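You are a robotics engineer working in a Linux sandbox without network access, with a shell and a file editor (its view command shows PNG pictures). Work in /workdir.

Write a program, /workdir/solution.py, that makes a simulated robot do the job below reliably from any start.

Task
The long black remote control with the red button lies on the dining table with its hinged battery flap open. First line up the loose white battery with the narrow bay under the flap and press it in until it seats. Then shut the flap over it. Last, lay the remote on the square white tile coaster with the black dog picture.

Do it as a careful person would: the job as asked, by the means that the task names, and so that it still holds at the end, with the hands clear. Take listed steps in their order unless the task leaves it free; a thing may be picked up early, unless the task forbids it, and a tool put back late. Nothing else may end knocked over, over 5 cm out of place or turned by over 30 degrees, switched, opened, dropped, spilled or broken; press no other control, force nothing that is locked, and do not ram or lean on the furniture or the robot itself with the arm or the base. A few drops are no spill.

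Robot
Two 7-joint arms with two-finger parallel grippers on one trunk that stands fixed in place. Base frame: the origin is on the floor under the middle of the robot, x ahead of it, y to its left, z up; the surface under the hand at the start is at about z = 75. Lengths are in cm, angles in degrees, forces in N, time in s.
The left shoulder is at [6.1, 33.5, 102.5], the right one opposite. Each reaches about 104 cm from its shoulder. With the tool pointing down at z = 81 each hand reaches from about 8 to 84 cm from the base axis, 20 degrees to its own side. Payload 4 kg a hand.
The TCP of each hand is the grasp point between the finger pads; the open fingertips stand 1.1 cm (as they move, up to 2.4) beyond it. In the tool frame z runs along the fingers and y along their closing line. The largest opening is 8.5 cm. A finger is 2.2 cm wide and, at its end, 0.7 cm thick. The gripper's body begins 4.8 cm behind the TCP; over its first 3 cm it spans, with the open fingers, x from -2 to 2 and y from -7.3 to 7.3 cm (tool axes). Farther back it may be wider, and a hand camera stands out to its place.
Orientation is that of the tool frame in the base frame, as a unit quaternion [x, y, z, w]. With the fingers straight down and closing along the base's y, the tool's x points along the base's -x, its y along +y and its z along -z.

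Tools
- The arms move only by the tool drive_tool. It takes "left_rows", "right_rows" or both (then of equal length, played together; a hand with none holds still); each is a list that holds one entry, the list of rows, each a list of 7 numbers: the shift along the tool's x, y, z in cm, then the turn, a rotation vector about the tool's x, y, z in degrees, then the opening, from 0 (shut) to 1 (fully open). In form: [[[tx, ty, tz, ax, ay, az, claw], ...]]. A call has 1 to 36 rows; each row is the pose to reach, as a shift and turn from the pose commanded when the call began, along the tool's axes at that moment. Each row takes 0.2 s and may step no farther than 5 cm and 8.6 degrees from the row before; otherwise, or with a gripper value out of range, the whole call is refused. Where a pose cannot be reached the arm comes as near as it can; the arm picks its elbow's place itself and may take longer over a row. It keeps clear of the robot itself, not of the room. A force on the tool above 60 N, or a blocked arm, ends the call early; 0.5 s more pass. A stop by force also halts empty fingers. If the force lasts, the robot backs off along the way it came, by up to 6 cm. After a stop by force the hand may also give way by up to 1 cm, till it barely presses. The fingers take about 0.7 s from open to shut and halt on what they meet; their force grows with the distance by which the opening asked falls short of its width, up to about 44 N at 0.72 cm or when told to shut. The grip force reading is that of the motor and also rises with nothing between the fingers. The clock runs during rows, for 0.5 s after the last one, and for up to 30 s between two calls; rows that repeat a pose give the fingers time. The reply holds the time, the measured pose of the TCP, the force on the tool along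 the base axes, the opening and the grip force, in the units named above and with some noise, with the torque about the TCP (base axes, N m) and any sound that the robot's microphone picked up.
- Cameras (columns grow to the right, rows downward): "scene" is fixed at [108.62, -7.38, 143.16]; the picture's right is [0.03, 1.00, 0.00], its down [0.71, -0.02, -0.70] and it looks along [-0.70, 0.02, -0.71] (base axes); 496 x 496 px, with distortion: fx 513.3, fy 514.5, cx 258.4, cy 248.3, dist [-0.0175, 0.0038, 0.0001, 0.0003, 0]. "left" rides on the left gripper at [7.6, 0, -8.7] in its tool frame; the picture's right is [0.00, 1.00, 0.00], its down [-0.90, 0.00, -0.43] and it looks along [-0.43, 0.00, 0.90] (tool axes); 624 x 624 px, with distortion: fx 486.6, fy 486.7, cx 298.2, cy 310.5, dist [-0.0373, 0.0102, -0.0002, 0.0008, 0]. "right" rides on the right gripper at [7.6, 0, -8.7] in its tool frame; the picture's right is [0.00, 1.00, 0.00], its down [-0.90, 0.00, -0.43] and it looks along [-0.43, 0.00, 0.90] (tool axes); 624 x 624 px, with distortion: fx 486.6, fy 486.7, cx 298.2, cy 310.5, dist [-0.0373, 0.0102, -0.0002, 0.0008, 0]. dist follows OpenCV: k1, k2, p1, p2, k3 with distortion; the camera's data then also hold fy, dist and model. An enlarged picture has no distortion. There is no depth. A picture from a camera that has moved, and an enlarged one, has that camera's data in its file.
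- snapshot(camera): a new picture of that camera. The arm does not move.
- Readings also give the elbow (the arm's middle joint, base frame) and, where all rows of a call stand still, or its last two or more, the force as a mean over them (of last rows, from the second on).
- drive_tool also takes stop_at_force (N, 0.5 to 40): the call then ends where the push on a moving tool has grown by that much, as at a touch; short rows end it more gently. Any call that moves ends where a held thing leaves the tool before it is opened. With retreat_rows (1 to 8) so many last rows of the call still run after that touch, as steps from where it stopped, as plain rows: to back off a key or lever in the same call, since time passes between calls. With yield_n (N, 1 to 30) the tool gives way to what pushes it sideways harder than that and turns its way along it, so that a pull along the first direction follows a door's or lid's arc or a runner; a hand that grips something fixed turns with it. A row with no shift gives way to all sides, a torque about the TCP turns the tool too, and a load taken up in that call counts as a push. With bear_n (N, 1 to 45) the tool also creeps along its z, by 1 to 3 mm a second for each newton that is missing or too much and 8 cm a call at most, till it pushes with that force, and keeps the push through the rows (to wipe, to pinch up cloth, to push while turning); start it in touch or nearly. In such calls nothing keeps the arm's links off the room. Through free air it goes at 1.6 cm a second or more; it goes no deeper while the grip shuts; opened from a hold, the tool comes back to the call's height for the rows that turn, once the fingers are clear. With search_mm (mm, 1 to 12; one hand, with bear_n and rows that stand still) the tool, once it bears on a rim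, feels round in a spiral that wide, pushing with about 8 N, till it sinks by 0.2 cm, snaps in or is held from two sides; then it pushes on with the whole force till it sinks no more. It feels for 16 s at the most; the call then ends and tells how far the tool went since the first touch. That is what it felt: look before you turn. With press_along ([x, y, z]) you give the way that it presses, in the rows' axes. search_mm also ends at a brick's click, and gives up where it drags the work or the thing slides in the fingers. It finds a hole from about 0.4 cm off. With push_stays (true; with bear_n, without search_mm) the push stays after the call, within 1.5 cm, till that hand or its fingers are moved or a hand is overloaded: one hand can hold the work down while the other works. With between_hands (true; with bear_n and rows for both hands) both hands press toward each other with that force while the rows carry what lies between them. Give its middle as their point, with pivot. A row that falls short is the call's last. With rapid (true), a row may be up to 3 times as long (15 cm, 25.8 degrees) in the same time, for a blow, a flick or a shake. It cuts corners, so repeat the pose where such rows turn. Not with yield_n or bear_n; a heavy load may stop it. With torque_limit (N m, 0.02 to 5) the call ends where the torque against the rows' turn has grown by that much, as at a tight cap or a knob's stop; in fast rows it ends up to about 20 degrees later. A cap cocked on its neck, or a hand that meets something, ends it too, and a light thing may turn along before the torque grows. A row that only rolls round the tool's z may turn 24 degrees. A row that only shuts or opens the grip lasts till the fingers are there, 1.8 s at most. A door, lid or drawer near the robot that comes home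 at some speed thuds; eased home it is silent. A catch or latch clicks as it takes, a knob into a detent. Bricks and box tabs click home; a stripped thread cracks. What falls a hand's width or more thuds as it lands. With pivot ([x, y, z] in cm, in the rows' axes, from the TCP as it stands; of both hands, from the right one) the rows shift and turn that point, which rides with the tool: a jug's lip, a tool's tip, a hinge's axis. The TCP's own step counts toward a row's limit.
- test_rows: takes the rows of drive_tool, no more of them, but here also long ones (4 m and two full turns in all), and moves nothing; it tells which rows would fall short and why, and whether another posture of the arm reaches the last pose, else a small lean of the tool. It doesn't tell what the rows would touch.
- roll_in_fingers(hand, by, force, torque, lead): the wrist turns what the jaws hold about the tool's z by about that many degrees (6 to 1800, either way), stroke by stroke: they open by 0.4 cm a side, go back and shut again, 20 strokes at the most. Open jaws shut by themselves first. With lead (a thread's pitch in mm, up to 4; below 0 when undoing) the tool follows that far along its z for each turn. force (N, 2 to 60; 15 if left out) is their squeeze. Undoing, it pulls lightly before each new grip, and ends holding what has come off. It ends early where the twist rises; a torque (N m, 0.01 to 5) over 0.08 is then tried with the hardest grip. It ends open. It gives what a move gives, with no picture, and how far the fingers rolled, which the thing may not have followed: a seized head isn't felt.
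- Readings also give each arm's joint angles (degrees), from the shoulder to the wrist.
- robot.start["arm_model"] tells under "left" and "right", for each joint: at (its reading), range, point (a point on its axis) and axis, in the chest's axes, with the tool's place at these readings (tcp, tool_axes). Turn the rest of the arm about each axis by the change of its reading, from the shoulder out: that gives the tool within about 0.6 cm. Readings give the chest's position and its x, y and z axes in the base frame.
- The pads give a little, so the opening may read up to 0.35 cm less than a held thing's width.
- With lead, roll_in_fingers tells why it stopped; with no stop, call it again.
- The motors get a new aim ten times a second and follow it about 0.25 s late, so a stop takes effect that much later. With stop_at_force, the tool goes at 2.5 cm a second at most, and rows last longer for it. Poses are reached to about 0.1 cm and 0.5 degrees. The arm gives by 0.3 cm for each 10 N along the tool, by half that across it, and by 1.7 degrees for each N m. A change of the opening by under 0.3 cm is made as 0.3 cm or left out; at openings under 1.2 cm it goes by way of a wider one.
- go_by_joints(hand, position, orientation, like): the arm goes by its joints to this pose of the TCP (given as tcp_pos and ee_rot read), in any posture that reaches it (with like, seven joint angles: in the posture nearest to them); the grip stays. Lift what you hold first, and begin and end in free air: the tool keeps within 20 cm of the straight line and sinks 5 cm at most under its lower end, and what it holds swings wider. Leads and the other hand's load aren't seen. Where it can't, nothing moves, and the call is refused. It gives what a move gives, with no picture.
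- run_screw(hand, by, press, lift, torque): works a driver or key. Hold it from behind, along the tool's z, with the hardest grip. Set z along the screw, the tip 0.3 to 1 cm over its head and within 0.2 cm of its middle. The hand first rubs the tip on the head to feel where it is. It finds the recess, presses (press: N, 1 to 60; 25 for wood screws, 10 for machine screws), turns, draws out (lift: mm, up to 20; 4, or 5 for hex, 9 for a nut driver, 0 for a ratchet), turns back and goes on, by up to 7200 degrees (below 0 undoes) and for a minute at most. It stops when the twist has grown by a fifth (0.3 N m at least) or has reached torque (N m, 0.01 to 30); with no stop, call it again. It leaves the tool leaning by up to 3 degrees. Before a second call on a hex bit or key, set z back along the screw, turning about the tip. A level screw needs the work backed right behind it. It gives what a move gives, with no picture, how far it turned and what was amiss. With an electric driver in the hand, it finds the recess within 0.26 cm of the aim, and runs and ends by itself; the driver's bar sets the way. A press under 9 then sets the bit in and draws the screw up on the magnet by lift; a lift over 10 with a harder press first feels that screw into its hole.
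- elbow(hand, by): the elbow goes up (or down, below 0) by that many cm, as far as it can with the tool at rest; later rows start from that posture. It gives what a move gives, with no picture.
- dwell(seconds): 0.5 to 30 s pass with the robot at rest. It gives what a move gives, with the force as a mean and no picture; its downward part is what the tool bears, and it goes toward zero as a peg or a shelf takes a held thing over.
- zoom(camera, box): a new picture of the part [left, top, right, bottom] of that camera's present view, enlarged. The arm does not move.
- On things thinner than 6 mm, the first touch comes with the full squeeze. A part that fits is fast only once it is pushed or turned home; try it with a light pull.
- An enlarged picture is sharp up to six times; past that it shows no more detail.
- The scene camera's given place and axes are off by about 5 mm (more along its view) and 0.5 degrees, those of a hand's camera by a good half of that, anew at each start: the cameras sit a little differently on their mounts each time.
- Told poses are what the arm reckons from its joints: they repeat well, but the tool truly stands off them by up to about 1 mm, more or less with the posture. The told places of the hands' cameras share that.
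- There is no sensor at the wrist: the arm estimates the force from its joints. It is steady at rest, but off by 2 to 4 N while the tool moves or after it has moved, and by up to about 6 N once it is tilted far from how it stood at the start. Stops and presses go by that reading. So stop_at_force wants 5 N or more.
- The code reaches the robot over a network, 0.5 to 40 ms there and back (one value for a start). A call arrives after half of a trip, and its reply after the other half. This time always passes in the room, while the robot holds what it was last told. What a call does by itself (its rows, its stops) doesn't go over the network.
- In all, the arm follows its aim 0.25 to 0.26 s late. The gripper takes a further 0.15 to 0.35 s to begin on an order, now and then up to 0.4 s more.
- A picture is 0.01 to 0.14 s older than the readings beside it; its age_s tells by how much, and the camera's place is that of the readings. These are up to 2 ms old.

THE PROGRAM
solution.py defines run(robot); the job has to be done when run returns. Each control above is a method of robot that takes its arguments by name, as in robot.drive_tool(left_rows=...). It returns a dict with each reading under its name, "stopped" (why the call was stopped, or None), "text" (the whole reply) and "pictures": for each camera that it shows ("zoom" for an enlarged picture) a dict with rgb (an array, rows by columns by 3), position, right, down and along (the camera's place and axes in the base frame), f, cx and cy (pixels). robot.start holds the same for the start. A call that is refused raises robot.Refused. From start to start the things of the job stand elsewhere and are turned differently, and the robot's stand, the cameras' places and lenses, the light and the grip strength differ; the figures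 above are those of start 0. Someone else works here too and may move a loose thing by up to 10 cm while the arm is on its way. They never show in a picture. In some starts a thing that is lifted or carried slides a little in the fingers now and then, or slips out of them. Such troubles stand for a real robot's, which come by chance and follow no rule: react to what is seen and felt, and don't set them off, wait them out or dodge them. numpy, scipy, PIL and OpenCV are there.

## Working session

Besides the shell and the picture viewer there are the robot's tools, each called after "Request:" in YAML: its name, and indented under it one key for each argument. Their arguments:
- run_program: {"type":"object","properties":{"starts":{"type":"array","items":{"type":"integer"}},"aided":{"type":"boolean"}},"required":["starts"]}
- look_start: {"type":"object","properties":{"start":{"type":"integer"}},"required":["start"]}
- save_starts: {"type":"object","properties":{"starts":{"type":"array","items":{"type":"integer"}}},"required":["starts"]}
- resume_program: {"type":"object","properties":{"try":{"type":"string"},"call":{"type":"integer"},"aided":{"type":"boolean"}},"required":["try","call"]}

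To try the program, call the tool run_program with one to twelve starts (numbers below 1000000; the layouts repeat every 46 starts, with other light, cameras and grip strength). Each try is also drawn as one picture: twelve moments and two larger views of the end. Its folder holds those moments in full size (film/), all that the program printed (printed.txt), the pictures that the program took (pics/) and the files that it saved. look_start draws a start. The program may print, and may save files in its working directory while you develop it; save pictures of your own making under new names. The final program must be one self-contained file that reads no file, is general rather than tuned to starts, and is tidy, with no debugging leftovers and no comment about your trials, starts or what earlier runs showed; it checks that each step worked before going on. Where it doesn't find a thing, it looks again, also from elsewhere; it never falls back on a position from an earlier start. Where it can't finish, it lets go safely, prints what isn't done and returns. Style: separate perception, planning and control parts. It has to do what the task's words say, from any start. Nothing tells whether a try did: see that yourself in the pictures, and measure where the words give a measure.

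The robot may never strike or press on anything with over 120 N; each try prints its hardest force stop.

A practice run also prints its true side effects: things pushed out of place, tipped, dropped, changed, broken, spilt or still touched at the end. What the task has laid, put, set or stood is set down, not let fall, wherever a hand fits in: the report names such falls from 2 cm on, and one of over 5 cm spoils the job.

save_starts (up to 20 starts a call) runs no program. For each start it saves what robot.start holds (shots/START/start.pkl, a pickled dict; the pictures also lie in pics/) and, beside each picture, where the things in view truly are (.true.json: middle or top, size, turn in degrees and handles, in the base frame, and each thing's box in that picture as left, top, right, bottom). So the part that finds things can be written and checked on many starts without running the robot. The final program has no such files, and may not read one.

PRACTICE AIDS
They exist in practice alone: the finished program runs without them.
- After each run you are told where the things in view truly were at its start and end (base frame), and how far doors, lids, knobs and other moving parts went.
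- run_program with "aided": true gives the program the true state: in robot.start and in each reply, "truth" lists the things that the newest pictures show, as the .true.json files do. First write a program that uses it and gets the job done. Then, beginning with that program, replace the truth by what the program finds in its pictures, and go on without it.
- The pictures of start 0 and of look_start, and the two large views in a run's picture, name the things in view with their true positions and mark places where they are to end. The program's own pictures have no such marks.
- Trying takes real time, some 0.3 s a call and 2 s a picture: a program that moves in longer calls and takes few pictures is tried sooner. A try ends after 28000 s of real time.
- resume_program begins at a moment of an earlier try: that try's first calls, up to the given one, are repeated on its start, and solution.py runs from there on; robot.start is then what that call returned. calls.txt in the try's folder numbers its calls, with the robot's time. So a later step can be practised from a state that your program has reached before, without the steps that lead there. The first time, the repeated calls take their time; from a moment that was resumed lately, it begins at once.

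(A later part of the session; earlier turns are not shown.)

```bash
cd /workdir; cat src/b_see.py
```

```text
# ======================================================================================
# Perception
# ======================================================================================

CELL = 0.25                              # size of a pixel in a top view
AREA_X, AREA_Y = (35.0, 110.0), (-65.0, 65.0)
CLUTTER_TOP = 16.0                       # how high over the table other things are looked for
FLAP_GUESSES = (FLAP_OPEN, 75.0, 35.0, 0.0)
COMPASS = np.array([cosd(np.arange(0, 180, 15)), sind(np.arange(0, 180, 15))])


class View:
    """One picture with its camera. For a hand's camera: also the tool's pose, its opening and the mount."""

    def __init__(self, picture, tool=None, gap=None, mount=None):
        self.rgb = picture["rgb"]
        self.origin = np.asarray(picture["position"], float) if mount is None else carry(tool, mount)
        self.axes = np.array([picture["right"], picture["down"], picture["along"]], float)
        self.focal = np.array([picture["f"], picture.get("fy", picture["f"])], float)
        self.centre = np.array([picture["cx"], picture["cy"]], float)
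        self.lens = np.zeros(5) if picture.get("dist") is None else np.asarray(picture["dist"], float)
        self.tool, self.gap = tool, gap
        self.slack = 1.0 if mount is None else 0.3      # how far a thing may be from where it shows
        palm = box((-2.2, 2.2), (-3.8, 3.8), (-8.0, -4.8))
        self.hidden = self.cover([] if tool is None else placed(finger_shape(gap) + [palm], tool),
                                 margin=0.6 if mount is None else 0.08)

    def depth(self, points):
        return np.maximum((np.asarray(points) - self.origin) @ self.axes[2], 0.3)

    def project(self, points):
        x, y = np.moveaxis((np.asarray(points) - self.origin) @ self.axes[:2].T, -1, 0) / self.depth(points)
        k1, k2, p1, p2, k3 = self.lens
        r2 = np.minimum(x * x + y * y, 1.5)
        gain = 1 + r2 * (k1 + r2 * (k2 + r2 * k3))
        bent = np.stack([x * gain + 2 * p1 * x * y + p2 * (r2 + 2 * x * x),
                         y * gain + 2 * p2 * x * y + p1 * (r2 + 2 * y * y)], -1)
        return bent * self.focal + self.centre

    def scale(self, points):
        """Pixels per cm at these points."""
        return self.focal[0] / self.depth(points)

    def cover(self, shape, margin):
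        """Mask of the pixels that a shape, grown by margin, covers."""
        mask = np.zeros(self.rgb.shape[:2], np.uint8)
        for part in shape:
            outline = cv2.convexHull(np.clip(self.project(part), -20000, 20000).astype(np.int32))
            cv2.fillConvexPoly(mask, outline, 1)
            cv2.polylines(mask, [outline], True, 1, int(2 * margin * self.scale(part).min()) + 1)
        return mask.astype(np.float32)

    def sees(self, points, hidden=0.0):
        return sample(np.maximum(self.hidden, hidden), self.project(points), outside=1.0) == 0

    def shows(self, thing):
        """Is the thing in the picture, with no more than a corner of it cut off or behind the fingers?"""
        return self.sees(np.vstack([*thing.shape, carry(thing.pose, thing.footprint())])).mean() > 0.88

    def error(self, thing):
        """How far off the thing's place may be, as judged from here; it grows with distance and slant."""
        ray = self.origin - thing.pose[:3, 3]
        return (self.slack + 0.008 * np.linalg.norm(ray)) * np.linalg.norm(ray) / ray[2]

    def at(self, image, points):
        return sample(image, self.project(points))

    @cached_property
    def log_rgb(self):
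        return np.log(cv2.GaussianBlur(self.rgb.astype(np.float32), (0, 0), 0.9) + 8.0)

    @cached_property
    def warmth(self):
        """High on wood, lit or in shadow; near zero on black and white things."""
        return self.log_rgb[..., 0] - self.log_rgb[..., 2]

    @cached_property
    def blackness(self):
        return -self.warmth - 0.35 * self.log_rgb[..., 0]

    @cached_property
    def whiteness(self):
        return self.log_rgb[..., 2]

    @cached_property
    def hue(self):
        return self.log_rgb[..., 0] - self.log_rgb[..., 1]

    @cached_property
    def table_tint(self):
        """The warmth and the hue of the bare table in this picture."""
        grid = table_grid(0.0, 1.0)
        grid = grid[self.sees(grid)]
        warmth = self.at(self.warmth, grid)
        if np.sum(warmth > 0.7) < 10:
            return np.inf, 0.0
        level = max(np.percentile(warmth, 70), 0.8)
        return level, np.median(self.at(self.hue, grid)[warmth > min(level, warmth.max()) - 0.2])

    @cached_property
    def wood(self):
        """Mask of the pixels that show bare table."""
        warmth, hue = self.table_tint
        wood = (self.warmth > warmth - 0.35) & (np.abs(self.hue - hue) < 0.3) & (self.hidden == 0)
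        return cv2.morphologyEx(wood.astype(np.float32), cv2.MORPH_OPEN, np.ones((5, 5)))

    @cached_property
    def redness(self):
        red, green, blue = np.moveaxis(self.log_rgb, -1, 0)
        return red - green - 0.6 * np.maximum(green - blue, 0)


def sample(image, pixels, outside=None):
    """Image values at real-valued pixel places, in any array shape."""
    flat = np.asarray(pixels).reshape(-1, 2)
    border = {"mode": "nearest"} if outside is None else {"mode": "constant", "cval": outside}
    return ndimage.map_coordinates(image, flat[:, ::-1].T, order=1, **border).reshape(np.shape(pixels)[:-1])


def table_grid(height, cell=CELL):
    x, y = np.meshgrid(np.arange(*AREA_X, cell), np.arange(*AREA_Y, cell), indexing="ij")
    return np.stack([x, y, np.full_like(x, TABLE_Z + height)], -1)


# ---- fitting a shape's outline to the edges in a picture -----------------------------

@dataclass
class Fit:
    values: np.ndarray
    match: float                         # share of the visible outline that lies on an edge, the worst way round
    seen: float                          # share of the outline that is visible

    @property
    def quality(self):
        return self.match * self.seen ** 0.3


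def outline_points(view, shape, spacing):
    """Points on a shape's outline, as weights of two corners each, with their outward normals."""
    polygons, first, second, share, normals, owner = [], [], [], [], [], []
    offset = 0
    for index, part in enumerate(shape):
        pixels = view.project(part)
        ring = cv2.convexHull(pixels.astype(np.float32), returnPoints=False)[:, 0]
        ahead = np.roll(ring, -1)
        edges = pixels[ahead] - pixels[ring]
        lengths = np.maximum(np.linalg.norm(edges, axis=1), 1e-6)
        outward = np.c_[edges[:, 1], -edges[:, 0]] / lengths[:, None]
        polygons.append((outward, np.sum(outward * pixels[ring], axis=1)))
        ends = np.cumsum(lengths)
        count = int(np.clip(ends[-1] / (spacing * view.scale(part).mean()), 4, 400))
        walk = (np.arange(count) + 0.5) * ends[-1] / count
        edge = np.searchsorted(ends, walk)
        first.append(ring[edge] + offset)
        second.append(ahead[edge] + offset)
        share.append(1 - (ends[edge] - walk) / lengths[edge])
        normals.append(outward[edge])
        owner.append(np.full(count, index))
        offset += len(part)
    first, second, share, normals, owner = map(np.concatenate, (first, second, share, normals, owner))
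    corners = np.vstack(shape)
    points = corners[first] + share[:, None] * (corners[second] - corners[first])
    beside = view.project(points) + normals * (0.15 * view.scale(points))[:, None]
    free = np.ones(len(points), bool)
    for index, (outward, limits) in enumerate(polygons):
        free &= (owner == index) | np.any(beside @ outward.T > limits, axis=1)
    return first[free], second[free], share[free, None], normals[free]


def find_edges(image, blind, pixels, normals, reach, either_way):
    """Along each normal: where the image falls off (or, either way, changes) most near the pixel, and by how much."""
    steps = np.arange(-np.ceil(reach.max()) - 3, np.ceil(reach.max()) + 4)
    places = pixels[:, None] + normals[:, None] * steps[:, None]
    profile, unseen = sample(image, places), sample(blind, places, outside=1.0) > 0
    fall = profile[:, :-4] + profile[:, 1:-3] - profile[:, 3:-1] - profile[:, 4:]
    fall = np.where(unseen[:, :-4] | unseen[:, 4:], 0.0, np.abs(fall) if either_way else fall / 2)
    steps = steps[2:-2]
    score = np.minimum(fall, 0.5 + 0.3 * fall) * np.exp(-0.5 * (steps / reach[:, None]) ** 2)
    peak = (fall[:, 1:-1] >= fall[:, :-2]) & (fall[:, 1:-1] >= fall[:, 2:]) & (np.abs(steps[1:-1]) <= reach[:, None])
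    best = np.argmax(np.where(peak, score[:, 1:-1], -1.0), axis=1) + 1
    rows = np.arange(len(pixels))
    before, top, after = (fall[rows, best + k] for k in (-1, 0, 1))
    fine = np.clip(0.5 * (after - before) / np.maximum(2 * top - before - after, 1e-6), -0.5, 0.5)
    return steps[best] + fine, np.where(peak[rows, best - 1], top, 0.0)


def edge_terms(view, image, blind, shape_of, values, doubt, width, spacing, either_way):
    """For points on the outline: if they are seen, their normals, the nearest edges, and how the values move them."""
    first, second, share, normals = outline_points(view, shape_of(values), spacing)

    def points_at(trial):
        corners = np.vstack(shape_of(trial))
        return corners[first] + share * (corners[second] - corners[first])

    points = points_at(values)
    pixels, scale = view.project(points), view.scale(points)
    span = np.maximum(width * scale, 2.5)
    offset, contrast = find_edges(image, blind, pixels, normals, span, either_way)
    slopes = np.stack([np.sum((view.project(points_at(values + nudge)) - pixels) * normals, axis=1) / 0.01 / scale
                       for nudge in np.diag(0.01 * doubt)], axis=1)
    return view.sees(points, blind), normals, offset / scale, contrast, slopes, 0.3 * span / scale, scale


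def fit_outline(sights, shape_of, guess, doubt, reach, spacing=0.3, either_way=False):
    """Adjust the values behind shape_of until the shape's outline runs where the images fall off.

    sights holds (view, image, mask of blind pixels) for each picture; doubt says how far each value may be off,
    reach how far (cm) to search for edges at first.
    """
    guess, doubt = np.array(guess, float), np.array(doubt, float)
    values, fit = guess.copy(), Fit(guess, 0.0, 0.0)
    finest = 0.15 if len(sights) == 1 else 0.4           # several cameras never quite agree
    for width in np.geomspace(reach, finest, 4).repeat(2):
        terms = [edge_terms(*sight, shape_of, values, doubt, width, spacing, either_way) for sight in sights]
        seen, normals, offset, contrast, slopes, spread, scale = map(np.concatenate, zip(*terms))
        if seen.sum() < 8:
            return Fit(values, 0.0, 0.0)
        trust = seen * np.clip(contrast / 0.25, 0, 1) ** 2
        step = np.zeros(len(values))
        for _ in range(4):
            weight = trust / (spread ** 2 + (offset - slopes @ step) ** 2)
            step = np.linalg.solve(slopes.T @ (slopes * weight[:, None]) + np.eye(len(values)),
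                                   slopes.T @ (weight * offset) - (values - guess) / doubt)
        values = values + step * doubt
        on_edge = (contrast > 0.12) & (np.abs(offset - slopes @ step) < np.maximum(finest / 1.5, 1.5 / scale))
        facing = np.abs(normals[seen] @ COMPASS) ** 3
        fit = Fit(values, float(np.min(on_edge[seen] @ facing / (facing.sum(axis=0) + 0.5))), float(seen.mean()))
    return fit


def fit_thing(views, thing, reach, doubt=None, hidden=0.0, either_way=False):
    """Refine the fields of a thing that doubt names, in one view or several together. Returns the thing and its fit."""
    doubt = doubt or {"x": 2.0, "y": 2.0, "yaw": 20.0}
    sights = [(view, view.blackness if isinstance(thing, Remote) else view.whiteness, np.maximum(view.hidden, hidden))
              for view in views]

    def changed(values):
        return replace(thing, **dict(zip(doubt, map(float, values))))

    fit = fit_outline(sights, lambda values: changed(values).shape, [getattr(thing, name) for name in doubt],
                      list(doubt.values()), reach, 0.15 if isinstance(thing, Battery) else 0.3, either_way)
    return changed(fit.values), fit


def camera_mount(view):
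    """Where a hand's camera truly sits in the tool frame, judged by the open pads; None if they are not clear."""
    view.hidden = view.cover(placed(finger_shape(view.gap)[2:], view.tool), margin=0.1)
    light = cv2.GaussianBlur(view.rgb[..., 0].astype(np.float32), (0, 0), 0.9)
    fit = fit_outline([(view, -2 * light / light.mean(), view.hidden)],
                      lambda off: placed(pad_shape(view.gap), view.tool @ frame(-off)),
                      np.zeros(3), (0.5, 0.5, 0.5), 0.8, spacing=0.08)
    return carry(inverse(view.tool), view.origin) + fit.values if fit.match > 0.6 else None


# ---- finding the three things ----------------------------------------------------------

def peaks(score, radius, count):
    """Indices of the highest local maxima of a map."""
    top = (score == ndimage.maximum_filter(score, size=2 * radius + 1)) & (score > 0)
    spots = np.argwhere(top)
    return spots[np.argsort(-score[top])[:count]]


def bright_rectangles(view, length, width, height, hidden, count):
    """Likely places (x, y, yaw) of a bright rectangle that lies at this height over the table."""
    grid = table_grid(height)
    white = cv2.GaussianBlur(view.at(view.whiteness, grid), (0, 0), 0.8)
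    seen = cv2.erode(view.sees(grid, hidden).astype(np.float32), np.ones((3, 3)))
    rise = np.stack(np.gradient(white))
    rise *= seen / np.maximum(np.linalg.norm(rise, axis=0), 0.12)
    size = int(np.hypot(length, width) / 2 / CELL) + 2
    yaws = np.arange(0, 90 if length == width else 180, 7.5)
    scores = []
    for yaw in yaws:
        kernel = np.zeros((2, 2 * size + 1, 2 * size + 1), np.float32)
        for side, (out, span) in enumerate([(length, width), (width, length)] * 2):
            normal, along = (np.array([cosd(a), sind(a)]) for a in (yaw + 90 * side, yaw + 90 * side + 90))
            for step in np.arange(-span / 2 + CELL / 2, span / 2, CELL):
                i, j = np.round((normal * out / 2 + along * step) / CELL).astype(int) + size
                kernel[:, i, j] -= normal * CELL / (2 * (length + width))
        scores.append(sum(cv2.filter2D(rise[k], -1, kernel[k], borderType=cv2.BORDER_CONSTANT) for k in (0, 1)))
    best = np.max(scores, axis=0)
    return [(*grid[i, j, :2], yaws[np.argmax([score[i, j] for score in scores])])
            for i, j in peaks(best - 0.2, 8, count)]


def patch(pose, xs, ys, z, count=9):
    """A grid of points on a level rectangle in a thing's frame."""
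    return carry(pose, box(np.linspace(*xs, count), np.linspace(*ys, count), (z,)))


REMOTE_FACE = np.vstack([patch(np.eye(4), (-3, 3), (-3.3, 5.0), 2.0), patch(np.eye(4), (-3, 3), (-8.2, -4.5), 0.4, 5)])


def looks_white(view, inside, around, hidden):
    """Are the points inside brighter in blue and less warm than those around them?"""
< truncated lines 297-313 >
...se, (-9, 9), (-9, 9), 0)
    if fit.match < least_match or fit.seen < least_seen or not looks_white(view, inside, around, hidden):
        return False
    middle = patch(coaster.pose, (-2.5, 2.5), (-2.5, 2.5), COASTER_HEIGHT, 15)
    seen = view.sees(middle, hidden)
    white = np.percentile(view.at(view.whiteness, inside[view.sees(inside, hidden)]), 70)
    return seen.mean() < 0.7 or np.mean(view.at(view.whiteness, middle[seen]) < white - 0.25) > 0.1


def bare_share(view, remote):
    """How much of the remote's face shows bare table instead."""
    face = carry(remote.pose, REMOTE_FACE)
    face = face[view.sees(face, view.cover(remote.shape[-2:], 0.2) if remote.flap > 25 else 0.0)]
    return np.sum(view.at(view.wood, face)) / max(len(face), 10)


def is_remote(view, remote, fit, least_match=0.45, least_seen=0.25):
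    return fit.match > least_match and fit.seen > least_seen and bare_share(view, remote) <= 0.1


def at_height(view, thing, base):
    """The thing moved along the view's line of sight till it lies at this height."""
    place = thing.pose[:3, 3]
    ray = view.origin - place
    return thing.laid(*(place + ray * (base - thing.base) / ray[2])[:2], thing.yaw, base)


def battery_candidates(view, remote, coaster):
    hidden = view.cover(coaster.shape, view.slack)
    for x, y, yaw in bright_rectangles(view, *Battery.size, BATTERY_RADIUS, hidden, 5):
        guess = Battery(x, y, yaw)
        for base in (0.0, 1.1, 2.0) if remote.is_under(guess.pose[:3, 3], margin=2.0) else (0.0,):
            battery, fit = fit_thing([view], at_height(view, guess, base), 0.6, hidden=hidden)
            if is_battery(view, battery, fit, hidden):
                yield battery, fit


def coaster_candidates(view, remote, expected):
    """Where the coaster was last seen, the corners that show from under the remote are enough to know it by."""
    hidden = view.cover(remote.shape, view.slack)
    guesses = [Coaster(*place) for place in bright_rectangles(view, *Coaster.size, COASTER_HEIGHT, hidden, 4)]
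    for guess in guesses + ([expected] if expected else []):
        coaster, fit = fit_thing([view], guess, 1.0 + view.slack, hidden=hidden)
        unmoved = expected and apart(coaster, expected) < 0.7 and abs(sind(2 * (coaster.yaw - expected.yaw))) < 0.2
        if is_coaster(view, coaster, fit, hidden, *((0.5, 0.2) if unmoved else (0.65, 0.3))):
            yield coaster, fit


def remote_candidates(view):
    """Start from small red spots, find the way the black body runs from there, then fit its outline."""
    grid = table_grid(RED_BUTTON[2])
    red = view.at(view.redness, grid) * view.sees(grid)
    spots = cv2.GaussianBlur(red, (0, 0), 2.0) - cv2.GaussianBlur(red, (0, 0), 6.0)
    yaws = np.arange(0.0, 360.0, 5.0)
    for i, j in peaks(spots - 0.12, 8, 4):
        guesses = [Remote(*(grid[i, j] - carry(turn(Z, yaw), RED_BUTTON))[:2], yaw) for yaw in yaws]
        points = np.array([carry(guess.pose, REMOTE_FACE) for guess in guesses])
        black = np.where(view.sees(points), np.clip(view.at(view.blackness, points), -2.4, -1.7), -2.0).mean(axis=1)
        crests = np.flatnonzero(black == ndimage.maximum_filter1d(black, 9, mode="wrap"))
        for k, flap in itertools.product(crests[np.argsort(-black[crests])[:2]], FLAP_GUESSES):
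            remote, fit = fit_remote(view, replace(guesses[k], flap=flap), 1.2)
            if is_remote(view, remote, fit) and np.linalg.norm(carry(remote.pose, RED_BUTTON) - grid[i, j]) < 1.2:
                yield remote, fit


def fit_remote(view, remote, reach):
    found, fit = fit_thing([view], remote, reach, {"x": 2.0, "y": 2.0, "yaw": 20.0, "flap": 5.0})
    return replace(found, flap=float(np.clip(found.flap, 0.0, 125.0))), fit


def refind_remote(view, remote, hidden=0.0):
    """The remote's exact pose in a close view, if it still lies about where it did."""
    doubt = {"x": 1.0, "y": 1.0, "yaw": 0.2, "flap": 0.5}
    if remote.tilt_x or remote.tilt_y:
        doubt |= {"base": 0.1, "tilt_x": 0.5, "tilt_y": 1.0}
    found, fit = fit_thing([view], remote, 0.9, doubt, hidden)
    if not is_remote(view, found, fit, least_match=0.3, least_seen=0.1) or apart(found, remote) > 1.5:
        raise Trouble("the remote control is not where it was")
    return found


def refind_battery(view, battery):
    """The battery's exact pose in a close view, if it still lies about where it did."""
    found, fit = fit_thing([view], battery, 1.2)
    if not is_battery(view, found, fit):                 # in a lamp's glare the table is as bright as the battery
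        found, fit = fit_thing([view], battery, 0.7, either_way=True)
    if fit.match < 0.7 or view.at(view.warmth, found.pose[:3, 3]) > 0.65 or apart(found, battery) > 1.8:
        raise Trouble("the battery is not where it was")
    return found


def battery_in_bay(view, remote):
    """Does a close view show the battery lying lengthwise in the bay?"""
    x, y, z = carry(remote.pose, SEAT)
    seated = Battery(x, y, remote.yaw, z - TABLE_Z - BATTERY_RADIUS)
    found, fit = fit_thing([view], seated, 0.8, {"x": 1.0, "y": 1.0, "yaw": 10.0, "base": 0.4})
    return fit.match > 0.45 and fit.seen > 0.4 and lies_in_bay(found, remote)


def with_polarity(view, battery):
    """The battery turned so that its x points to the plus end, judged by the end that faces the camera."""
    if carry(inverse(battery.pose), view.origin)[0] < 0:
        battery = replace(battery, yaw=wrap(battery.yaw + 180))
    return battery if nub_contrast(view, battery) > 0.42 else replace(battery, yaw=wrap(battery.yaw + 180))


def nub_contrast(view, battery):
    """How much the middle of the end toward the battery's x stands out from the rest of that end."""
    def colour(radii, out):
        ring = [[BATTERY_LENGTH / 2 + out, r * cosd(a), r * sind(a)] for r in radii for a in range(0, 360, 30)]
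        return np.stack([view.at(view.log_rgb[..., k], carry(battery.pose, ring)) for k in range(3)], -1)

    face = np.median(colour((0.42, 0.52), 0.0), axis=0)
    return float(np.percentile(np.linalg.norm(colour((0.05, 0.12, 0.2), 0.06) - face, axis=1), 85))


def battery_in_hand(view, grasp):
    """Refine the held battery's pose in the tool frame. The pads leave it free only in their own plane."""
    def pose_of(values):
        return frame((values[0], 0.0, values[1])) @ grasp @ frame(axis=inverse(grasp)[:3, 1], angle=values[2])

    def shape_of(values):
        return placed(BATTERY_SHAPE, view.tool @ pose_of(values))

    blue = np.exp(view.whiteness)
    inside = 0.8 * np.vstack(shape_of(np.zeros(3))) + 0.2 * carry(view.tool, grasp[:3, 3])
    sights = [(view, 2.5 * blue / np.median(view.at(blue, inside)), view.hidden)]
    fit = fit_outline(sights, shape_of, np.zeros(3), (0.8, 0.005, 0.1), 0.5, spacing=0.08)
    if fit.match < 0.85:
        fits = [fit_outline(sights, shape_of, (slid, 0.0, 0.0), (0.8, 0.25, 6.0), 0.7, spacing=0.08)
                for slid in (0.0, -0.8, 0.8)]
        fit = max(fits + [fit], key=lambda fit: fit.match)
    return pose_of(fit.values), fit


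# ---- the table and what else stands on it ----------------------------------------------

def table_inland(views):
    """Map, in cells of 1 cm, of how far each place lies inside the table's edge."""
    grid = table_grid(0.0, 1.0)
    bare = np.any([view.sees(grid) & (view.at(view.wood, grid) > 0.5)
                   & (view.at(view.warmth, grid) > view.table_tint[0] - 0.2)
                   for view in views if view.tool is not None], axis=0)
    labels, count = ndimage.label(ndimage.binary_opening(bare, np.ones((5, 5))))
    top = np.zeros(bare.shape, np.uint8)
    if count:
        largest = labels == np.argmax(np.bincount(labels.ravel())[1:]) + 1
        cv2.fillConvexPoly(top, cv2.convexHull(np.argwhere(largest)[:, ::-1].astype(np.int32)), 1)
    return ndimage.distance_transform_edt(top) - ndimage.distance_transform_edt(1 - top)


def on_map(chart, points):
    return sample(chart, (np.asarray(points)[..., :2] - (AREA_X[0], AREA_Y[0]))[..., ::-1])


def find_clutter(views, inland, things):
    """Points filling all else on the table: the space that no view sees through, built up from the table."""
    grid = table_grid(0.0, 1.0)[inland > 2.0]
    space = grid + np.arange(0.5, CLUTTER_TOP)[:, None, None] * Z
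    clear, foreign = np.zeros((2,) + space.shape[:2], bool)
    for view in views:
        pixels, wood = view.project(space), view.wood
        shrink = 2 * int(0.6 * view.slack * view.scale(grid).mean()) + 1
        known = view.cover([part for thing in things for part in thing.shape], view.slack + 0.5)
        clear |= sample(cv2.erode(wood, np.ones((shrink, shrink))), pixels, outside=0.0) > 0.5
        if view.tool is not None:
            foreign |= view.sees(space, known) & (sample(wood, pixels) < 0.5)
    solid = np.logical_and.accumulate(~clear, axis=0) & np.logical_or.accumulate(foreign[::-1], axis=0)[::-1]
    points = space[solid & foreign[0]]
    return points[cKDTree(points).query_ball_point(points, 2.0, return_length=True) > 2]     # without stray specks


@dataclass(frozen=True)
class Scene:
    remote: Remote
    battery: Battery                     # None once it is in the bay, or if it is not in sight
    coaster: Coaster
    clutter: np.ndarray
    inland: np.ndarray

    @property
    def on_coaster(self):
        return apart(self.remote, self.coaster) < 1.5


@dataclass(frozen=True)
class Sighting:
    view: View
    thing: Thing
    fit: Fit

    @property
    def sharpness(self):
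        return self.fit.quality - 0.5 * self.view.error(self.thing)

    def at_height(self, base):
        return at_height(self.view, self.thing, base)


def most_likely(views, candidates, inland, near=None):
    """The sharpest sighting of the likeliest candidate on the table; of look-alikes, rather one near another thing."""
    def likelihood(seen):
        return seen.fit.quality - 0.25 * seen.view.slack - (0.004 * apart(seen.thing, near) if near else 0.0)

    found = [Sighting(view, thing, fit) for view in views for thing, fit in candidates(view)
             if on_map(inland, thing.pose[:3, 3]) > -2.0 - max(thing.size) / 2]
    best = max(found, key=likelihood, default=None)
    return max((seen for seen in found if apart(seen.thing, best.thing) < 3.0), key=lambda seen: seen.sharpness,
               default=None)


def showing(views, thing):
    return [view for view in views if view.tool is not None and view.shows(thing)]


def fit_jointly(views, guesses, reach, doubt):
    """The best of some guesses, each refined in all the views together."""
    views = showing(views, guesses[0])
    if len(views) < 2:
        return guesses[0]
    return max((fit_thing(views, guess, reach, doubt) for guess in guesses), key=lambda entry: entry[1].match)[0]


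def with_support(views, sighting, coaster, maybe_on_battery):
    """The remote as it rests: on the table, flat on the coaster, or propped up by the coaster or the battery."""
    remote = sighting.thing
    if coaster.is_under(remote.pose[:3, 3], margin=-1.5):
        return sighting.at_height(COASTER_HEIGHT)
    if not (maybe_on_battery or coaster.is_under(carry(remote.pose, remote.footprint(15)), margin=1.5).any()):
        return remote
    guesses = [replace(remote, base=0.3, flap=flap) for flap in (FLAP_OPEN, 0.0)]
    doubt = {"x": 2.0, "y": 2.0, "yaw": 10.0, "flap": 5.0, "base": 0.7, "tilt_x": 4.0, "tilt_y": 8.0}
    propped = fit_jointly(views, guesses, 1.5, doubt)
    underside = carry(propped.pose, propped.footprint(15))
    heights, on_coaster = underside[:, 2] - TABLE_Z, coaster.is_under(underside, margin=-0.4)
    if not on_coaster.any() and (heights.max() < 1.0 or propped.base < 0.35):
        return remote
    return replace(propped, base=propped.base + max(0.0, np.max(COASTER_HEIGHT * on_coaster - heights) - 0.2))


def with_flap(views, remote):
    """The remote's best fit, with the flap's angle that suits all views together."""
    trials = [[Sighting(view, *fit_remote(view, replace(remote, flap=flap), 0.6 + view.slack)) for view in views]
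              for flap in FLAP_GUESSES]
    best = max(trials, key=lambda trial: sum(seen.fit.match * seen.fit.seen for seen in trial))
    return max(best, key=lambda seen: seen.sharpness).thing


def table_shows_through(views, coaster):
    """Does some hand's view show bare table where this coaster would be?"""
    face = patch(coaster.pose, (-4.0, 4.0), (-4.0, 4.0), COASTER_HEIGHT)
    return any(np.mean(view.sees(face) * view.at(view.wood, face)) > 0.15 for view in views if view.tool is not None)


def find_coaster(views, inland, remote, expected):
    """A sighting of the coaster, or None. A lamp's glare can look like it from one side, but not from the others."""
    def candidates(view):
        return [(coaster, fit) for coaster, fit in coaster_candidates(view, remote, expected)
                if not table_shows_through(views, coaster)]

    return most_likely(views, candidates, inland)


def find_battery(views, inland, remote, coaster):
    """A sighting of the loose battery, or None."""
    return most_likely(views, lambda view: battery_candidates(view, remote, coaster), inland, near=remote)


def is_beside(sighting, remote):
    return remote.is_under(sighting.thing.pose[:3, 3], margin=3.0)


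def with_height(views, sighting, remote):
    """The loose battery as it rests: on the table or on the remote."""
    if not is_beside(sighting, remote):
        return sighting.thing
    guesses = [sighting.at_height(base) for base in (0.5, 0.0, 1.1, 2.0)]
    raised = fit_jointly(views, guesses, 0.8, {"x": 2.0, "y": 2.0, "yaw": 15.0, "base": 1.0, "tilt_y": 5.0})
    if remote.base == 0 and remote.is_under(raised.pose[:3, 3], margin=0.3):
        return replace(raised, base=max(raised.base, PLATE_HEIGHT))
    return sighting.at_height(0.0)


def read_scene(views, battery_loose, earlier=None):
    """The scene that these views show together. Raises Trouble where the remote or the coaster is missing."""
    inland = table_inland(views)
    seen_remote = most_likely(views, remote_candidates, inland)
    if seen_remote is None:
        raise Trouble("the remote control is not in sight")
    seen_coaster = find_coaster(views, inland, seen_remote.thing, earlier and earlier.coaster)
    if seen_coaster is None:
        raise Trouble("the coaster is not in sight")
    coaster = seen_coaster.thing
    seen_battery = find_battery(views, inland, seen_remote.thing, coaster) if battery_loose else None
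    maybe_on_battery = is_beside(seen_battery, seen_remote.thing) if seen_battery else battery_loose
    remote = with_flap(views, with_support(views, seen_remote, coaster, maybe_on_battery))
    battery = seen_battery and with_height(views, seen_battery, remote)
    things = [thing for thing in (remote, battery, coaster) if thing]
    return Scene(remote, battery, coaster, find_clutter(views, inland, things), inland)
```

```bash
cd /workdir; sed -n 295,315p src/b_see.py; cat src/d_act.py
```

```text
def looks_white(view, inside, around, hidden):
    """Are the points inside brighter in blue and less warm than those around them?"""
    inside, around = inside[view.sees(inside, hidden)], around[view.sees(around, hidden)]
    if len(inside) < 10 or len(around) < 10:
        return False
    contrast = np.percentile(view.at(view.whiteness, inside), 60) - np.percentile(view.at(view.whiteness, around), 40)
    return contrast > 0.4 and np.median(view.at(view.warmth, inside)) < 0.65


def is_battery(view, battery, fit, hidden=0.0):
    inside = patch(battery.pose, (-2.0, 2.0), (-0.25, 0.25), 0.2)
    around = patch(battery.pose, (-4.0, 4.0), (-2.5, 2.5), -BATTERY_RADIUS)
    return fit.match > 0.7 and fit.seen > 0.55 and looks_white(view, inside, around, hidden)


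def is_coaster(view, coaster, fit, hidden, least_match, least_seen):
    """A white square, with a dark picture in its middle wherever that is in sight."""
    inside = patch(coaster.pose, (-4.3, 4.3), (-4.3, 4.3), COASTER_HEIGHT, 15)
    around = patch(coaster.pose, (-9, 9), (-9, 9), 0)
    if fit.match < least_match or fit.seen < least_seen or not looks_white(view, inside, around, hidden):
        return False
# ======================================================================================
# Control
# ======================================================================================

TRAVEL_Z = TABLE_Z + CLUTTER_TOP + 5.0
TRAVEL, CARRY, CREEP = (4.0, 6.5), (1.2, 4.0), (0.15, 1.0)      # cm and degrees per row
PADDINGS = (0.5, -0.1)                   # round other things: ample, and tight where there is no other way
SQUEEZE = 1.1                            # asking for this much less than a thing's width gives the full grip
USUAL_POSTURE = [0.0, 20.0, 0.0, 85.0, 0.0, 70.0, 0.0]          # elbow up, shoulder and wrist not flipped
MOST_ROWS = 36                           # in one call
MOST_ROUNDS = 30                         # of looking and taking a step


class Hand:
    """One arm with its gripper and camera."""

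    def __init__(self, robot, name):
        self.robot, self.name, self.arm = robot, name, Arm(robot.start, name)
        self.reading = robot.start
        self.aim = self.pose             # the commanded pose; it differs from the measured one after a push
        self.opening = self.gap
        self.sounds = ""
        self.holding = self.fell_short = False
        self.mount = camera_mount(View(robot.start["pictures"][name], self.pose, self.gap))

    @property
    def pose(self):
        pose = frame(self.reading[self.name + "_tcp_pos"])
        pose[:3, :3] = Rotation.from_quat(self.reading[self.name + "_ee_rot"]).as_matrix()
        return pose

    @property
    def gap(self):
        return self.reading[self.name + "_finger_gap"]

    @property
    def joints(self):
        return [float(angle) for angle in self.reading[self.name + "_joint angles"]]

    @property
    def roll(self):
        """The present roll, counted the way round that the last joint is wound."""
        joint = self.arm.roll_sign * self.joints[6]
        return joint + wrap(self.arm.roll(self.pose) - joint)

    @property
    def twisted(self):
        """Has the shoulder or the wrist flipped, or has a joint run into its stop?"""
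        return self.fell_short or min(self.joints[1], self.joints[5]) < 0 or abs(self.joints[0]) > 120

    @property
    def tip_height(self):
        """Height of the lowest point of the fingertips over the table."""
        return carry(self.pose, np.vstack(pad_shape(self.gap)))[:, 2].min() - TABLE_Z

    def is_at(self, pose):
        return np.linalg.norm(self.pose[:3, 3] - pose[:3, 3]) < 1.5 and turned_by(self.pose, pose) < 6

    def rows(self, poses):
        rows, before, here = [], np.zeros(3), inverse(self.aim)
        for pose in poses:
            step = here @ pose
            short = Rotation.from_matrix(step[:3, :3]).as_rotvec(degrees=True)
            long = short * (1 - 360 / max(np.linalg.norm(short), 1e-9)) if short.any() else short
            before = min(short, long, key=lambda option: np.linalg.norm(option - before))
            rows.append([float(value) for value in (*step[:3, 3], *before, self.opening / FULL_GAP)])
        return {self.name + "_rows": [rows]}

    def drive(self, poses, **options):
        """One call through these poses. False if it was stopped."""
        self.reading = self.robot.drive_tool(**self.rows(poses), **options)
        self.sounds += str(self.reading.get("heard") or "")
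        stopped, fell_short = self.reading["stopped"], "out of reach" in self.reading["text"]
        self.holding &= "left the tool" not in self.reading["text"] and self.gap > self.opening + 0.4
        self.fell_short |= fell_short
        held_off = np.linalg.norm(poses[-1][:3, 3] - self.pose[:3, 3]) > 0.35
        self.aim = poses[-1] if held_off and not stopped and not fell_short else self.pose
        return not stopped

    def follow(self, waypoints, pace, **options):
        """Go through the waypoints and settle. False if the move was stopped or fell short."""
        poses = self.arm.path([self.pose, *waypoints], *pace, roll=self.roll)
        poses = [self.arm.within_reach(pose) if pace == TRAVEL else pose for pose in poses]
        return all(self.drive(part + part[-1:] * 2, **options) and self.is_at(part[-1])
                   for part in (poses[k:k + 22] for k in range(0, len(poses), 22)))

    def move(self, *waypoints, pace=CARRY, **options):
        if not self.follow(waypoints, pace, **options):
            raise Trouble(f"the {self.name} hand did not get to its place")

    def way_to(self, goal):
        """Waypoints to a pose over the top of everything, unless it is close by."""
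        if np.linalg.norm(self.pose[:3, 3] - goal[:3, 3]) < 3 and turned_by(self.pose, goal) < 15:
            return [goal]
        above = [shifted(pose, max(0.0, TRAVEL_Z - pose[2, 3]) * Z) for pose in (self.pose, goal)]
        return [*map(self.arm.within_reach, above), goal]

    def untwist(self):
        """High over the table, bring the arm back to its usual posture, if it can get there."""
        goal = lookouts(self.name)[0]
        for start in (shifted(self.pose, max(0.0, goal[2, 3] - 5.0 - self.pose[2, 3]) * Z), goal):
            self.follow([start], TRAVEL)
            if self.pose[2, 3] < TRAVEL_Z - 1:
                return
            with suppress(self.robot.Refused):
                self.reading = self.robot.go_by_joints(
                    hand=self.name, position=goal[:3, 3].tolist(), like=USUAL_POSTURE,
                    orientation=Rotation.from_matrix(goal[:3, :3]).as_quat().tolist())
                self.aim, self.fell_short = self.pose, False
                return

    def travel(self, goal, opening=FULL_GAP):
        if self.twisted:
            self.untwist()
        way = self.way_to(self.arm.within_reach(goal))
        if self.pose[2, 3] < TRAVEL_Z - 1 and len(way) > 1:
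            self.move(way.pop(0), pace=TRAVEL)
        self.opening = opening
        self.move(*way, pace=TRAVEL)

    def park(self):
        waiting = lookouts(self.name)[1]
        if np.linalg.norm(self.pose[:3, 3] - waiting[:3, 3]) > 2:
            self.travel(waiting)

    def can_follow(self, waypoints):
        """Ask the arm whether it gets through the waypoints without falling short."""
        way = [self.pose, *self.way_to(self.arm.within_reach(backed(waypoints[0], APPROACH))), *waypoints]
        for angle in (20, 35, 60, 90):
            poses = self.arm.path(way, 60.0, angle, self.roll)
            if len(poses) <= MOST_ROWS:
                break
        try:
            return not any("fall short" in key for key in self.robot.test_rows(**self.rows(poses)))
        except self.robot.Refused:
            return True

    def set_opening(self, opening):
        self.opening = opening
        self.drive([self.pose] * 2)

    def touch_down(self, depth, force):
        """Creep straight down by at most depth. True if something stopped the hand."""
        return not self.follow([shifted(self.pose, -depth * Z)], CREEP, stop_at_force=force)

    def press_down(self, forces, sound):
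        """Press straight down, harder each time, until the sound is heard. True if it was."""
        for force in forces:
            if sound not in self.sounds:
                self.drive([shifted(self.pose, -depth * Z) for depth in np.linspace(0, 1.0 + 0.1 * force, 25)[1:]],
                           stop_at_force=force)
        return sound in self.sounds

    def release(self, opening):
        """Open the fingers and draw them back gently."""
        self.set_opening(opening)
        self.follow([backed(self.pose, 3.0)], (0.5, 2.0))
        self.follow([self.arm.within_reach(backed(self.pose, APPROACH - 3.0))], CARRY)

    def look(self, around=None, radius=None):
        """A view from this hand's camera; enlarged to this radius round a place, if one is given."""
        picture = self.robot.snapshot(camera=self.name)["pictures"][self.name]
        if self.mount is None and self.gap > FULL_GAP - 0.1:
            self.mount = camera_mount(View(picture, self.pose, self.gap))
        view = View(picture, self.pose, self.gap, self.mount)
        if around is None:
            return view
        half = min(radius * view.scale(around), min(view.rgb.shape[:2]) / 2 - 1)
        centre = np.clip(view.project(around), half, np.array(view.rgb.shape[1::-1]) - 1 - half)
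        zoomed = self.robot.zoom(camera=self.name, box=[int(edge) for edge in (*(centre - half), *(centre + half))])
        return View(zoomed["pictures"]["zoom"], self.pose, self.gap, self.mount)


def lookouts(name):
    """Poses from which a hand looks at the table: ahead, from the side (where it also waits), and spare ones."""
    side = 1 if name == "left" else -1
    return [pointing((55, side * 18, 115), 0, 38), pointing((54, side * 38, 104), side * 130, -22),
            pointing((66, side * 8, 108), side * -20, 20), pointing((58, side * 32, 110), side * 15, 15)]


class Job:
    """Looks, takes the next step that the scene calls for, checks it, and looks again."""

    def __init__(self, robot):
        self.robot = robot
        self.hands = {name: Hand(robot, name) for name in HANDS}
        self.blame = Counter()
        self.scene = self.plan = None
        self.overview = None             # the fixed camera's view of that scene
        self.oriented = None             # the battery as last seen with its plus end known
        self.times_moved = 0             # the more often the remote was moved, the less it is worth doing again
        self.inserting = False           # the battery was last carried toward the bay, the right way round
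        self.in_bay = self.seated = self.latched = False

    # ---- looking ----

    def scene_view(self):
        return View(self.robot.snapshot(camera="scene")["pictures"]["scene"])

    def look_round(self, stops):
        views = []
        for hand in sorted(self.hands.values(), key=lambda hand: hand.pose[2, 3]):
            for stop in stops:
                hand.travel(lookouts(hand.name)[stop])
                views.append(hand.look())
        self.overview = self.scene_view()
        return views + [self.overview]

    def look_closely(self, thing, views, wanted):
        """Further views of a thing, till so many show it whole and sharp, from places well apart."""
        hand, further = self.hands["left" if thing.y > 0 else "right"], []
        for tool in viewpoints(hand.arm, thing):
            cameras = [view.origin for view in showing(views + further, thing) if view.error(thing) < 1.25]
            if len(cameras) < wanted and all(np.linalg.norm(carry(tool, CAMERA) - place) > 12 for place in cameras):
                with suppress(Trouble):
                    hand.travel(tool)
                    further.append(hand.look())
        hand.park()
        return further

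    def survey(self, thorough):
        views = self.look_round((0, 2, 3, 1) if thorough else (0, 1))
        if self.latched:
            views += self.look_closely(self.scene.coaster, views, 1)
        self.scene = read_scene(views, not self.in_bay, self.scene)
        further = self.look_closely(self.scene.remote, views, 2)
        if self.scene.battery:
            further += self.look_closely(self.scene.battery, views + further, 1)
        if further:
            self.scene = read_scene(views + further, not self.in_bay, self.scene)
        remote, battery = self.scene.remote, self.scene.battery
        if self.inserting and (battery is None or lies_in_bay(battery, remote)):
            self.scene, self.in_bay = replace(self.scene, battery=None), True
        self.inserting = False
        if not (battery or self.in_bay or remote.base):
            raise Trouble("the battery is not in sight")

    def remote_has_moved(self, busy_hand):
        """Does the idle hand's camera, or the fixed one, now show bare table where the remote lay?"""
        remote = self.scene.remote
        shares = [bare_share(hand.look(), remote) for hand in self.hands.values() if hand is not busy_hand]
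        return max(*shares, bare_share(self.scene_view(), remote) - bare_share(self.overview, remote)) > 0.3

    # ---- shared moves ----

    def choose(self, plans):
        """The first of the plans that its arm can follow, or None. A grip is given up after some refusals."""
        refusals = Counter()
        for plan in plans:
            if refusals[plan.arm, plan.grip] < 5:
                if self.hands[plan.arm.name].can_follow(plan.route):
                    return plan
                refusals[plan.arm, plan.grip] += 1
        return None

    def begin(self, plan, pose, opening):
        """Clear the other hand away and bring the plan's hand to a pose."""
        self.plan = plan
        for hand in self.hands.values():
            if hand.name != plan.arm.name:
                hand.park()
        hand = self.hands[plan.arm.name]
        hand.travel(pose, opening)
        return hand

    def shut_on(self, hand, grip, name):
        hand.set_opening(grip.width - SQUEEZE)
        hand.holding = abs(hand.gap - grip.width) < 0.45
        if not hand.holding:
            hand.release(grip.opening)
            raise Trouble(f"the grip on the {name} missed")

    def take_remote(self, plan):
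        remote, grip = self.scene.remote, plan.grip
        hand = self.begin(plan, backed(remote.pose @ grip.hold, APPROACH), grip.opening)
        remote = refind_remote(hand.look(), remote)
        hand.move(backed(remote.pose @ grip.hold, 4.0))
        remote = refind_remote(hand.look(), remote)
        hand.move(backed(remote.pose @ grip.hold, 3.0), remote.pose @ grip.hold, pace=(0.4, 2.0), stop_at_force=8)
        self.shut_on(hand, grip, "remote control")
        return hand

    def take_battery(self, plan):
        battery, grip = self.scene.battery, plan.grip
        hand = self.begin(plan, backed(battery.pose @ grip.hold, APPROACH), grip.opening)
        battery = refind_battery(hand.look(), battery)
        hand.move(backed(battery.pose @ grip.hold, 2.5))
        view = hand.look()
        battery = refind_battery(view, battery)
        if grip in UPRIGHT_GRIPS and abs(wrap(with_polarity(view, battery).yaw - battery.yaw)) > 90:
            self.oriented = None
            raise Trouble("the battery lies the other way round")
        tool = battery.pose @ grip.hold
        hand.move(backed(tool, 1.8), backed(tool, 0.4), pace=(0.3, 2.0), stop_at_force=8)
        if battery.base:
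            hand.follow([backed(tool, -0.3)], CREEP, stop_at_force=6)
        else:
            hand.move(tool, pace=CREEP, stop_at_force=8)
            felt_table = hand.touch_down(1.0, 6) and abs(hand.tip_height) < 0.5
            hand.move(shifted(tool, felt_table * hand.tip_height * Z))
        self.shut_on(hand, grip, "battery")
        return hand

    def convey(self, hand, waypoints, **options):
        """Carry what the hand holds through the waypoints."""
        arrived = hand.follow(waypoints, CARRY, **options)
        if not hand.holding:
            raise Slip("the thing slipped out of the fingers")
        if not arrived:
            raise Trouble("the hand was stopped while carrying")

    def set_down(self, hand, plan):
        """Lower what the hand holds till it rests, and let go. A touch that comes too early is felt for again."""
        rest = plan.route[-1][2, 3]
        for force in (9, 12, 15):
            hand.touch_down(hand.pose[2, 3] - rest + 2.0, force)
            if not hand.holding or hand.pose[2, 3] < rest + 0.5:
                break
        slipped = not hand.holding
        hand.release(plan.grip.opening)
        if slipped:
            raise Slip("the thing slipped out of the fingers while it was set down")

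    def let_go(self):
        """Put down whatever a hand still holds, and draw low hands back."""
        for hand in self.hands.values():
            if hand.holding:
                hand.touch_down(TRAVEL_Z - TABLE_Z, 9)
                hand.release(min(hand.gap + 1.4, FULL_GAP))
            elif hand.tip_height < 5.0:
                hand.follow([backed(hand.pose, 6.0)], (0.5, 2.0), stop_at_force=15)

    # ---- the steps ----

    def move_remote(self, plan):
        print(f"Moving the remote control with the {plan.arm.name} hand.")
        hand = self.take_remote(plan)
        if plan.grip.lift:
            self.convey(hand, plan.route[1:-1])
            self.set_down(hand, plan)
        else:
            self.convey(hand, plan.route[1:-1], stop_at_force=15)
            hand.release(plan.grip.opening)
        self.times_moved += 1

    def move_battery(self, plan):
        print(f"Moving the battery with the {plan.arm.name} hand.")
        hand = self.take_battery(plan)
        self.convey(hand, plan.route[1:-1])
        self.set_down(hand, plan)

    def orient_battery(self, planner):
        """Find out which end of the battery is plus, unless it lies as it did when that was seen. True if known."""
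        battery, known = self.scene.battery, self.oriented
        if not (known and apart(known, battery) < 1.0 and abs(sind(known.yaw - battery.yaw)) < 0.2):
            plan = self.choose(planner.battery_looks())
            if plan is None:
                return False
            hand = self.begin(plan, plan.route[0], plan.grip.opening)
            view = hand.look(battery.pose[:3, 3], 5.0)
            self.oriented = with_polarity(view, refind_battery(view, battery))
            hand.park()
        self.scene = replace(self.scene, battery=self.oriented)
        return True

    def line_up(self, hand, remote, grasp, offset):
        """Look at the held battery and the bay, and bring the battery to this offset from its seat."""
        view = hand.look()
        grasp, fit = battery_in_hand(view, grasp)
        if fit.match < 0.45 or abs(grasp[0, 3]) > 1.3 or abs(grasp[2, 0]) > sind(12):
            raise Trouble("the battery sits badly in the fingers")
        remote = refind_remote(view, remote, view.cover(placed(BATTERY_SHAPE, view.tool @ grasp), 0.2))
        self.convey(hand, [remote.pose @ shifted(BATTERY_IN_BAY, offset) @ inverse(grasp)], stop_at_force=8)
        return remote, grasp

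    def enter_bay(self, hand, grasp):
        """Lower the held battery until it stands between the contacts."""
        remote, grasp = self.line_up(hand, self.scene.remote, grasp, (0.0, -0.6, 1.6))
        for aside in (0.0, 0.25, -0.25, 0.5, -0.5):
            remote, grasp = self.line_up(hand, remote, grasp, (aside, 0.0, 1.5))
            hand.touch_down(1.6, 6)
            if hand.holding and carry(inverse(remote.pose) @ hand.pose, grasp[:3, 3])[2] < SEAT[2] + 0.9:
                return
            self.convey(hand, [shifted(hand.pose, 0.8 * Z)])
        raise Trouble("the battery does not enter the bay")

    def insert_battery(self, plan):
        print(f"Putting the battery into the bay with the {plan.arm.name} hand.")
        hand = self.take_battery(plan)
        if self.remote_has_moved(hand):
            raise Trouble("the remote control is not where it was")
        self.inserting = True
        self.convey(hand, plan.route[1:-1])
        hand.sounds = ""
        try:
            self.enter_bay(hand, inverse(plan.grip.hold))
        except Trouble:
            if hand.holding:
                self.convey(hand, plan.route[-2:0:-1], stop_at_force=12)
            raise
        self.seated, self.in_bay = hand.press_down((16,), "snap"), True
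        hand.release(2.0)

    def close_bay(self, plan):
        """Check the battery, press it home if it has not snapped in, then shut the flap."""
        remote, heading = self.scene.remote, plan.goal
        hand = self.begin(plan, remote.pose @ battery_push(10.0, heading), 0.0)
        view = hand.look()
        remote = refind_remote(view, remote)
        if remote.flap > 90 and not battery_in_bay(view, remote):
            self.in_bay = self.seated = False
            raise Trouble("the battery is not in the bay")
        if not self.seated:
            print("Pressing the battery home.")
            hand.sounds = ""
            hand.move(remote.pose @ battery_push(3.2, heading), stop_at_force=8)
            hand.touch_down(1.8, 6)
            snapped = hand.press_down((18, 30, 40), "snap")
            self.seated = snapped or -0.5 < hand.tip_height - SEAT[2] - BATTERY_RADIUS < 0.2
            hand.move(remote.pose @ battery_push(10.0, heading))
            if not self.seated:
                self.in_bay = False
                raise Trouble("the battery does not seat")
            remote = refind_remote(hand.look(), remote)
        print(f"Shutting the flap with the {plan.arm.name} hand.")
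        hand.sounds = ""
        start = remote.pose @ (behind_flap(heading) if remote.flap > 70 else flap_push(remote.flap + 25, heading))
        hand.move(shifted(start, (hand.pose[2, 3] - start[2, 3]) * Z))
        arc = [remote.pose @ flap_push(angle, heading) for angle in range(120, 5, -8) if angle < remote.flap + 20]
        hand.move(start, *arc, pace=(0.5, 2.0), stop_at_force=15)
        hand.touch_down(1.2, 6)
        self.latched = hand.press_down((18, 30, 40), "click") or hand.tip_height < HINGE[2] + 0.15
        hand.move(shifted(hand.pose, 6 * Z))
        if not self.latched:
            raise Trouble("the flap does not latch")

    def lay_remote(self, plan):
        print(f"Laying the remote control on the coaster with the {plan.arm.name} hand.")
        hand = self.take_remote(plan)
        self.convey(hand, plan.route[1:-1])
        self.set_down(hand, plan)

    # ---- the order of the steps ----

    @property
    def shut(self):
        return self.latched and self.scene.remote.flap < 25

    def planner(self, padding):
        return Planner([hand.arm for hand in self.hands.values()], self.scene, self.blame, padding)

    def choices(self, padding):
        """(step, plans) in the order in which they are to be tried."""
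        planner = self.planner(padding)
        if self.in_bay:
            yield (self.lay_remote, planner.layings()) if self.shut else (self.close_bay, planner.presses())
            yield self.move_remote, planner.remote_moves(to_insert=False, to_shut=not self.shut)
        elif self.scene.remote.base:
            yield self.move_remote, planner.remote_moves(to_insert=False, to_shut=True)
        elif self.scene.battery.base:
            yield self.move_battery, planner.battery_moves()
        elif planner.picks(UPRIGHT_GRIPS) and self.orient_battery(planner):
            planner = self.planner(padding)
            if planner.run_out(self.scene.remote.pose) < LEAST_RUN_OUT * (1 - 0.4 * self.times_moved):
                yield self.move_remote, planner.remote_moves(to_insert=True, to_shut=True, inward=True)
            if planner.presses():
                yield self.insert_battery, planner.insertions()
            yield self.move_remote, planner.remote_moves(to_insert=True, to_shut=True)
            if apart(self.scene.battery, self.scene.remote) < REMOTE_LENGTH:
                yield self.move_battery, planner.battery_moves()
        else:
            yield self.move_battery, planner.battery_moves()
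            if planner.picks(BATTERY_GRIPS):
                yield self.move_remote, planner.remote_moves(to_insert=False, to_shut=True)

    def take_next_step(self):
        for padding in PADDINGS:
            for step, plans in self.choices(padding):
                plan = self.choose(plans)
                if plan:
                    return step(plan)
        self.plan = None
        raise Trouble("no way to go on is in sight")

    def left_to_do(self):
        done = {"seat the battery": self.seated, "shut the flap": self.shut,
                "lay the remote control on the coaster": self.shut and self.scene.on_coaster}
        return [step for step in done if not done[step]]

    def run(self):
        setbacks = at_a_loss = 0         # rounds in a row that went wrong, and that gave no plan
        for _ in range(MOST_ROUNDS):
            self.plan = None
            try:
                self.survey(thorough=at_a_loss > 0 or setbacks > 1)
                if not self.left_to_do():
                    print("Done: the battery is seated, the flap is shut and the remote control lies on the coaster.")
                    return
                self.take_next_step()
                setbacks = 0
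            except (Trouble, self.robot.Refused) as trouble:
                print(f"Trouble: {trouble}.")
                setbacks += 1
                self.let_go()
                if self.plan:
                    self.blame[self.plan.arm.name, self.plan.grip.name] += getattr(trouble, "blame", Trouble.blame)
                    at_a_loss = 0
                    continue
            self.blame = Counter({way: blame / 2 for way, blame in self.blame.items()})
            at_a_loss = 0 if self.plan else at_a_loss + 1
            if at_a_loss == 3:
                break
        print("Not done:", "; ".join(self.left_to_do()))


def run(robot):
    Job(robot).run()
```

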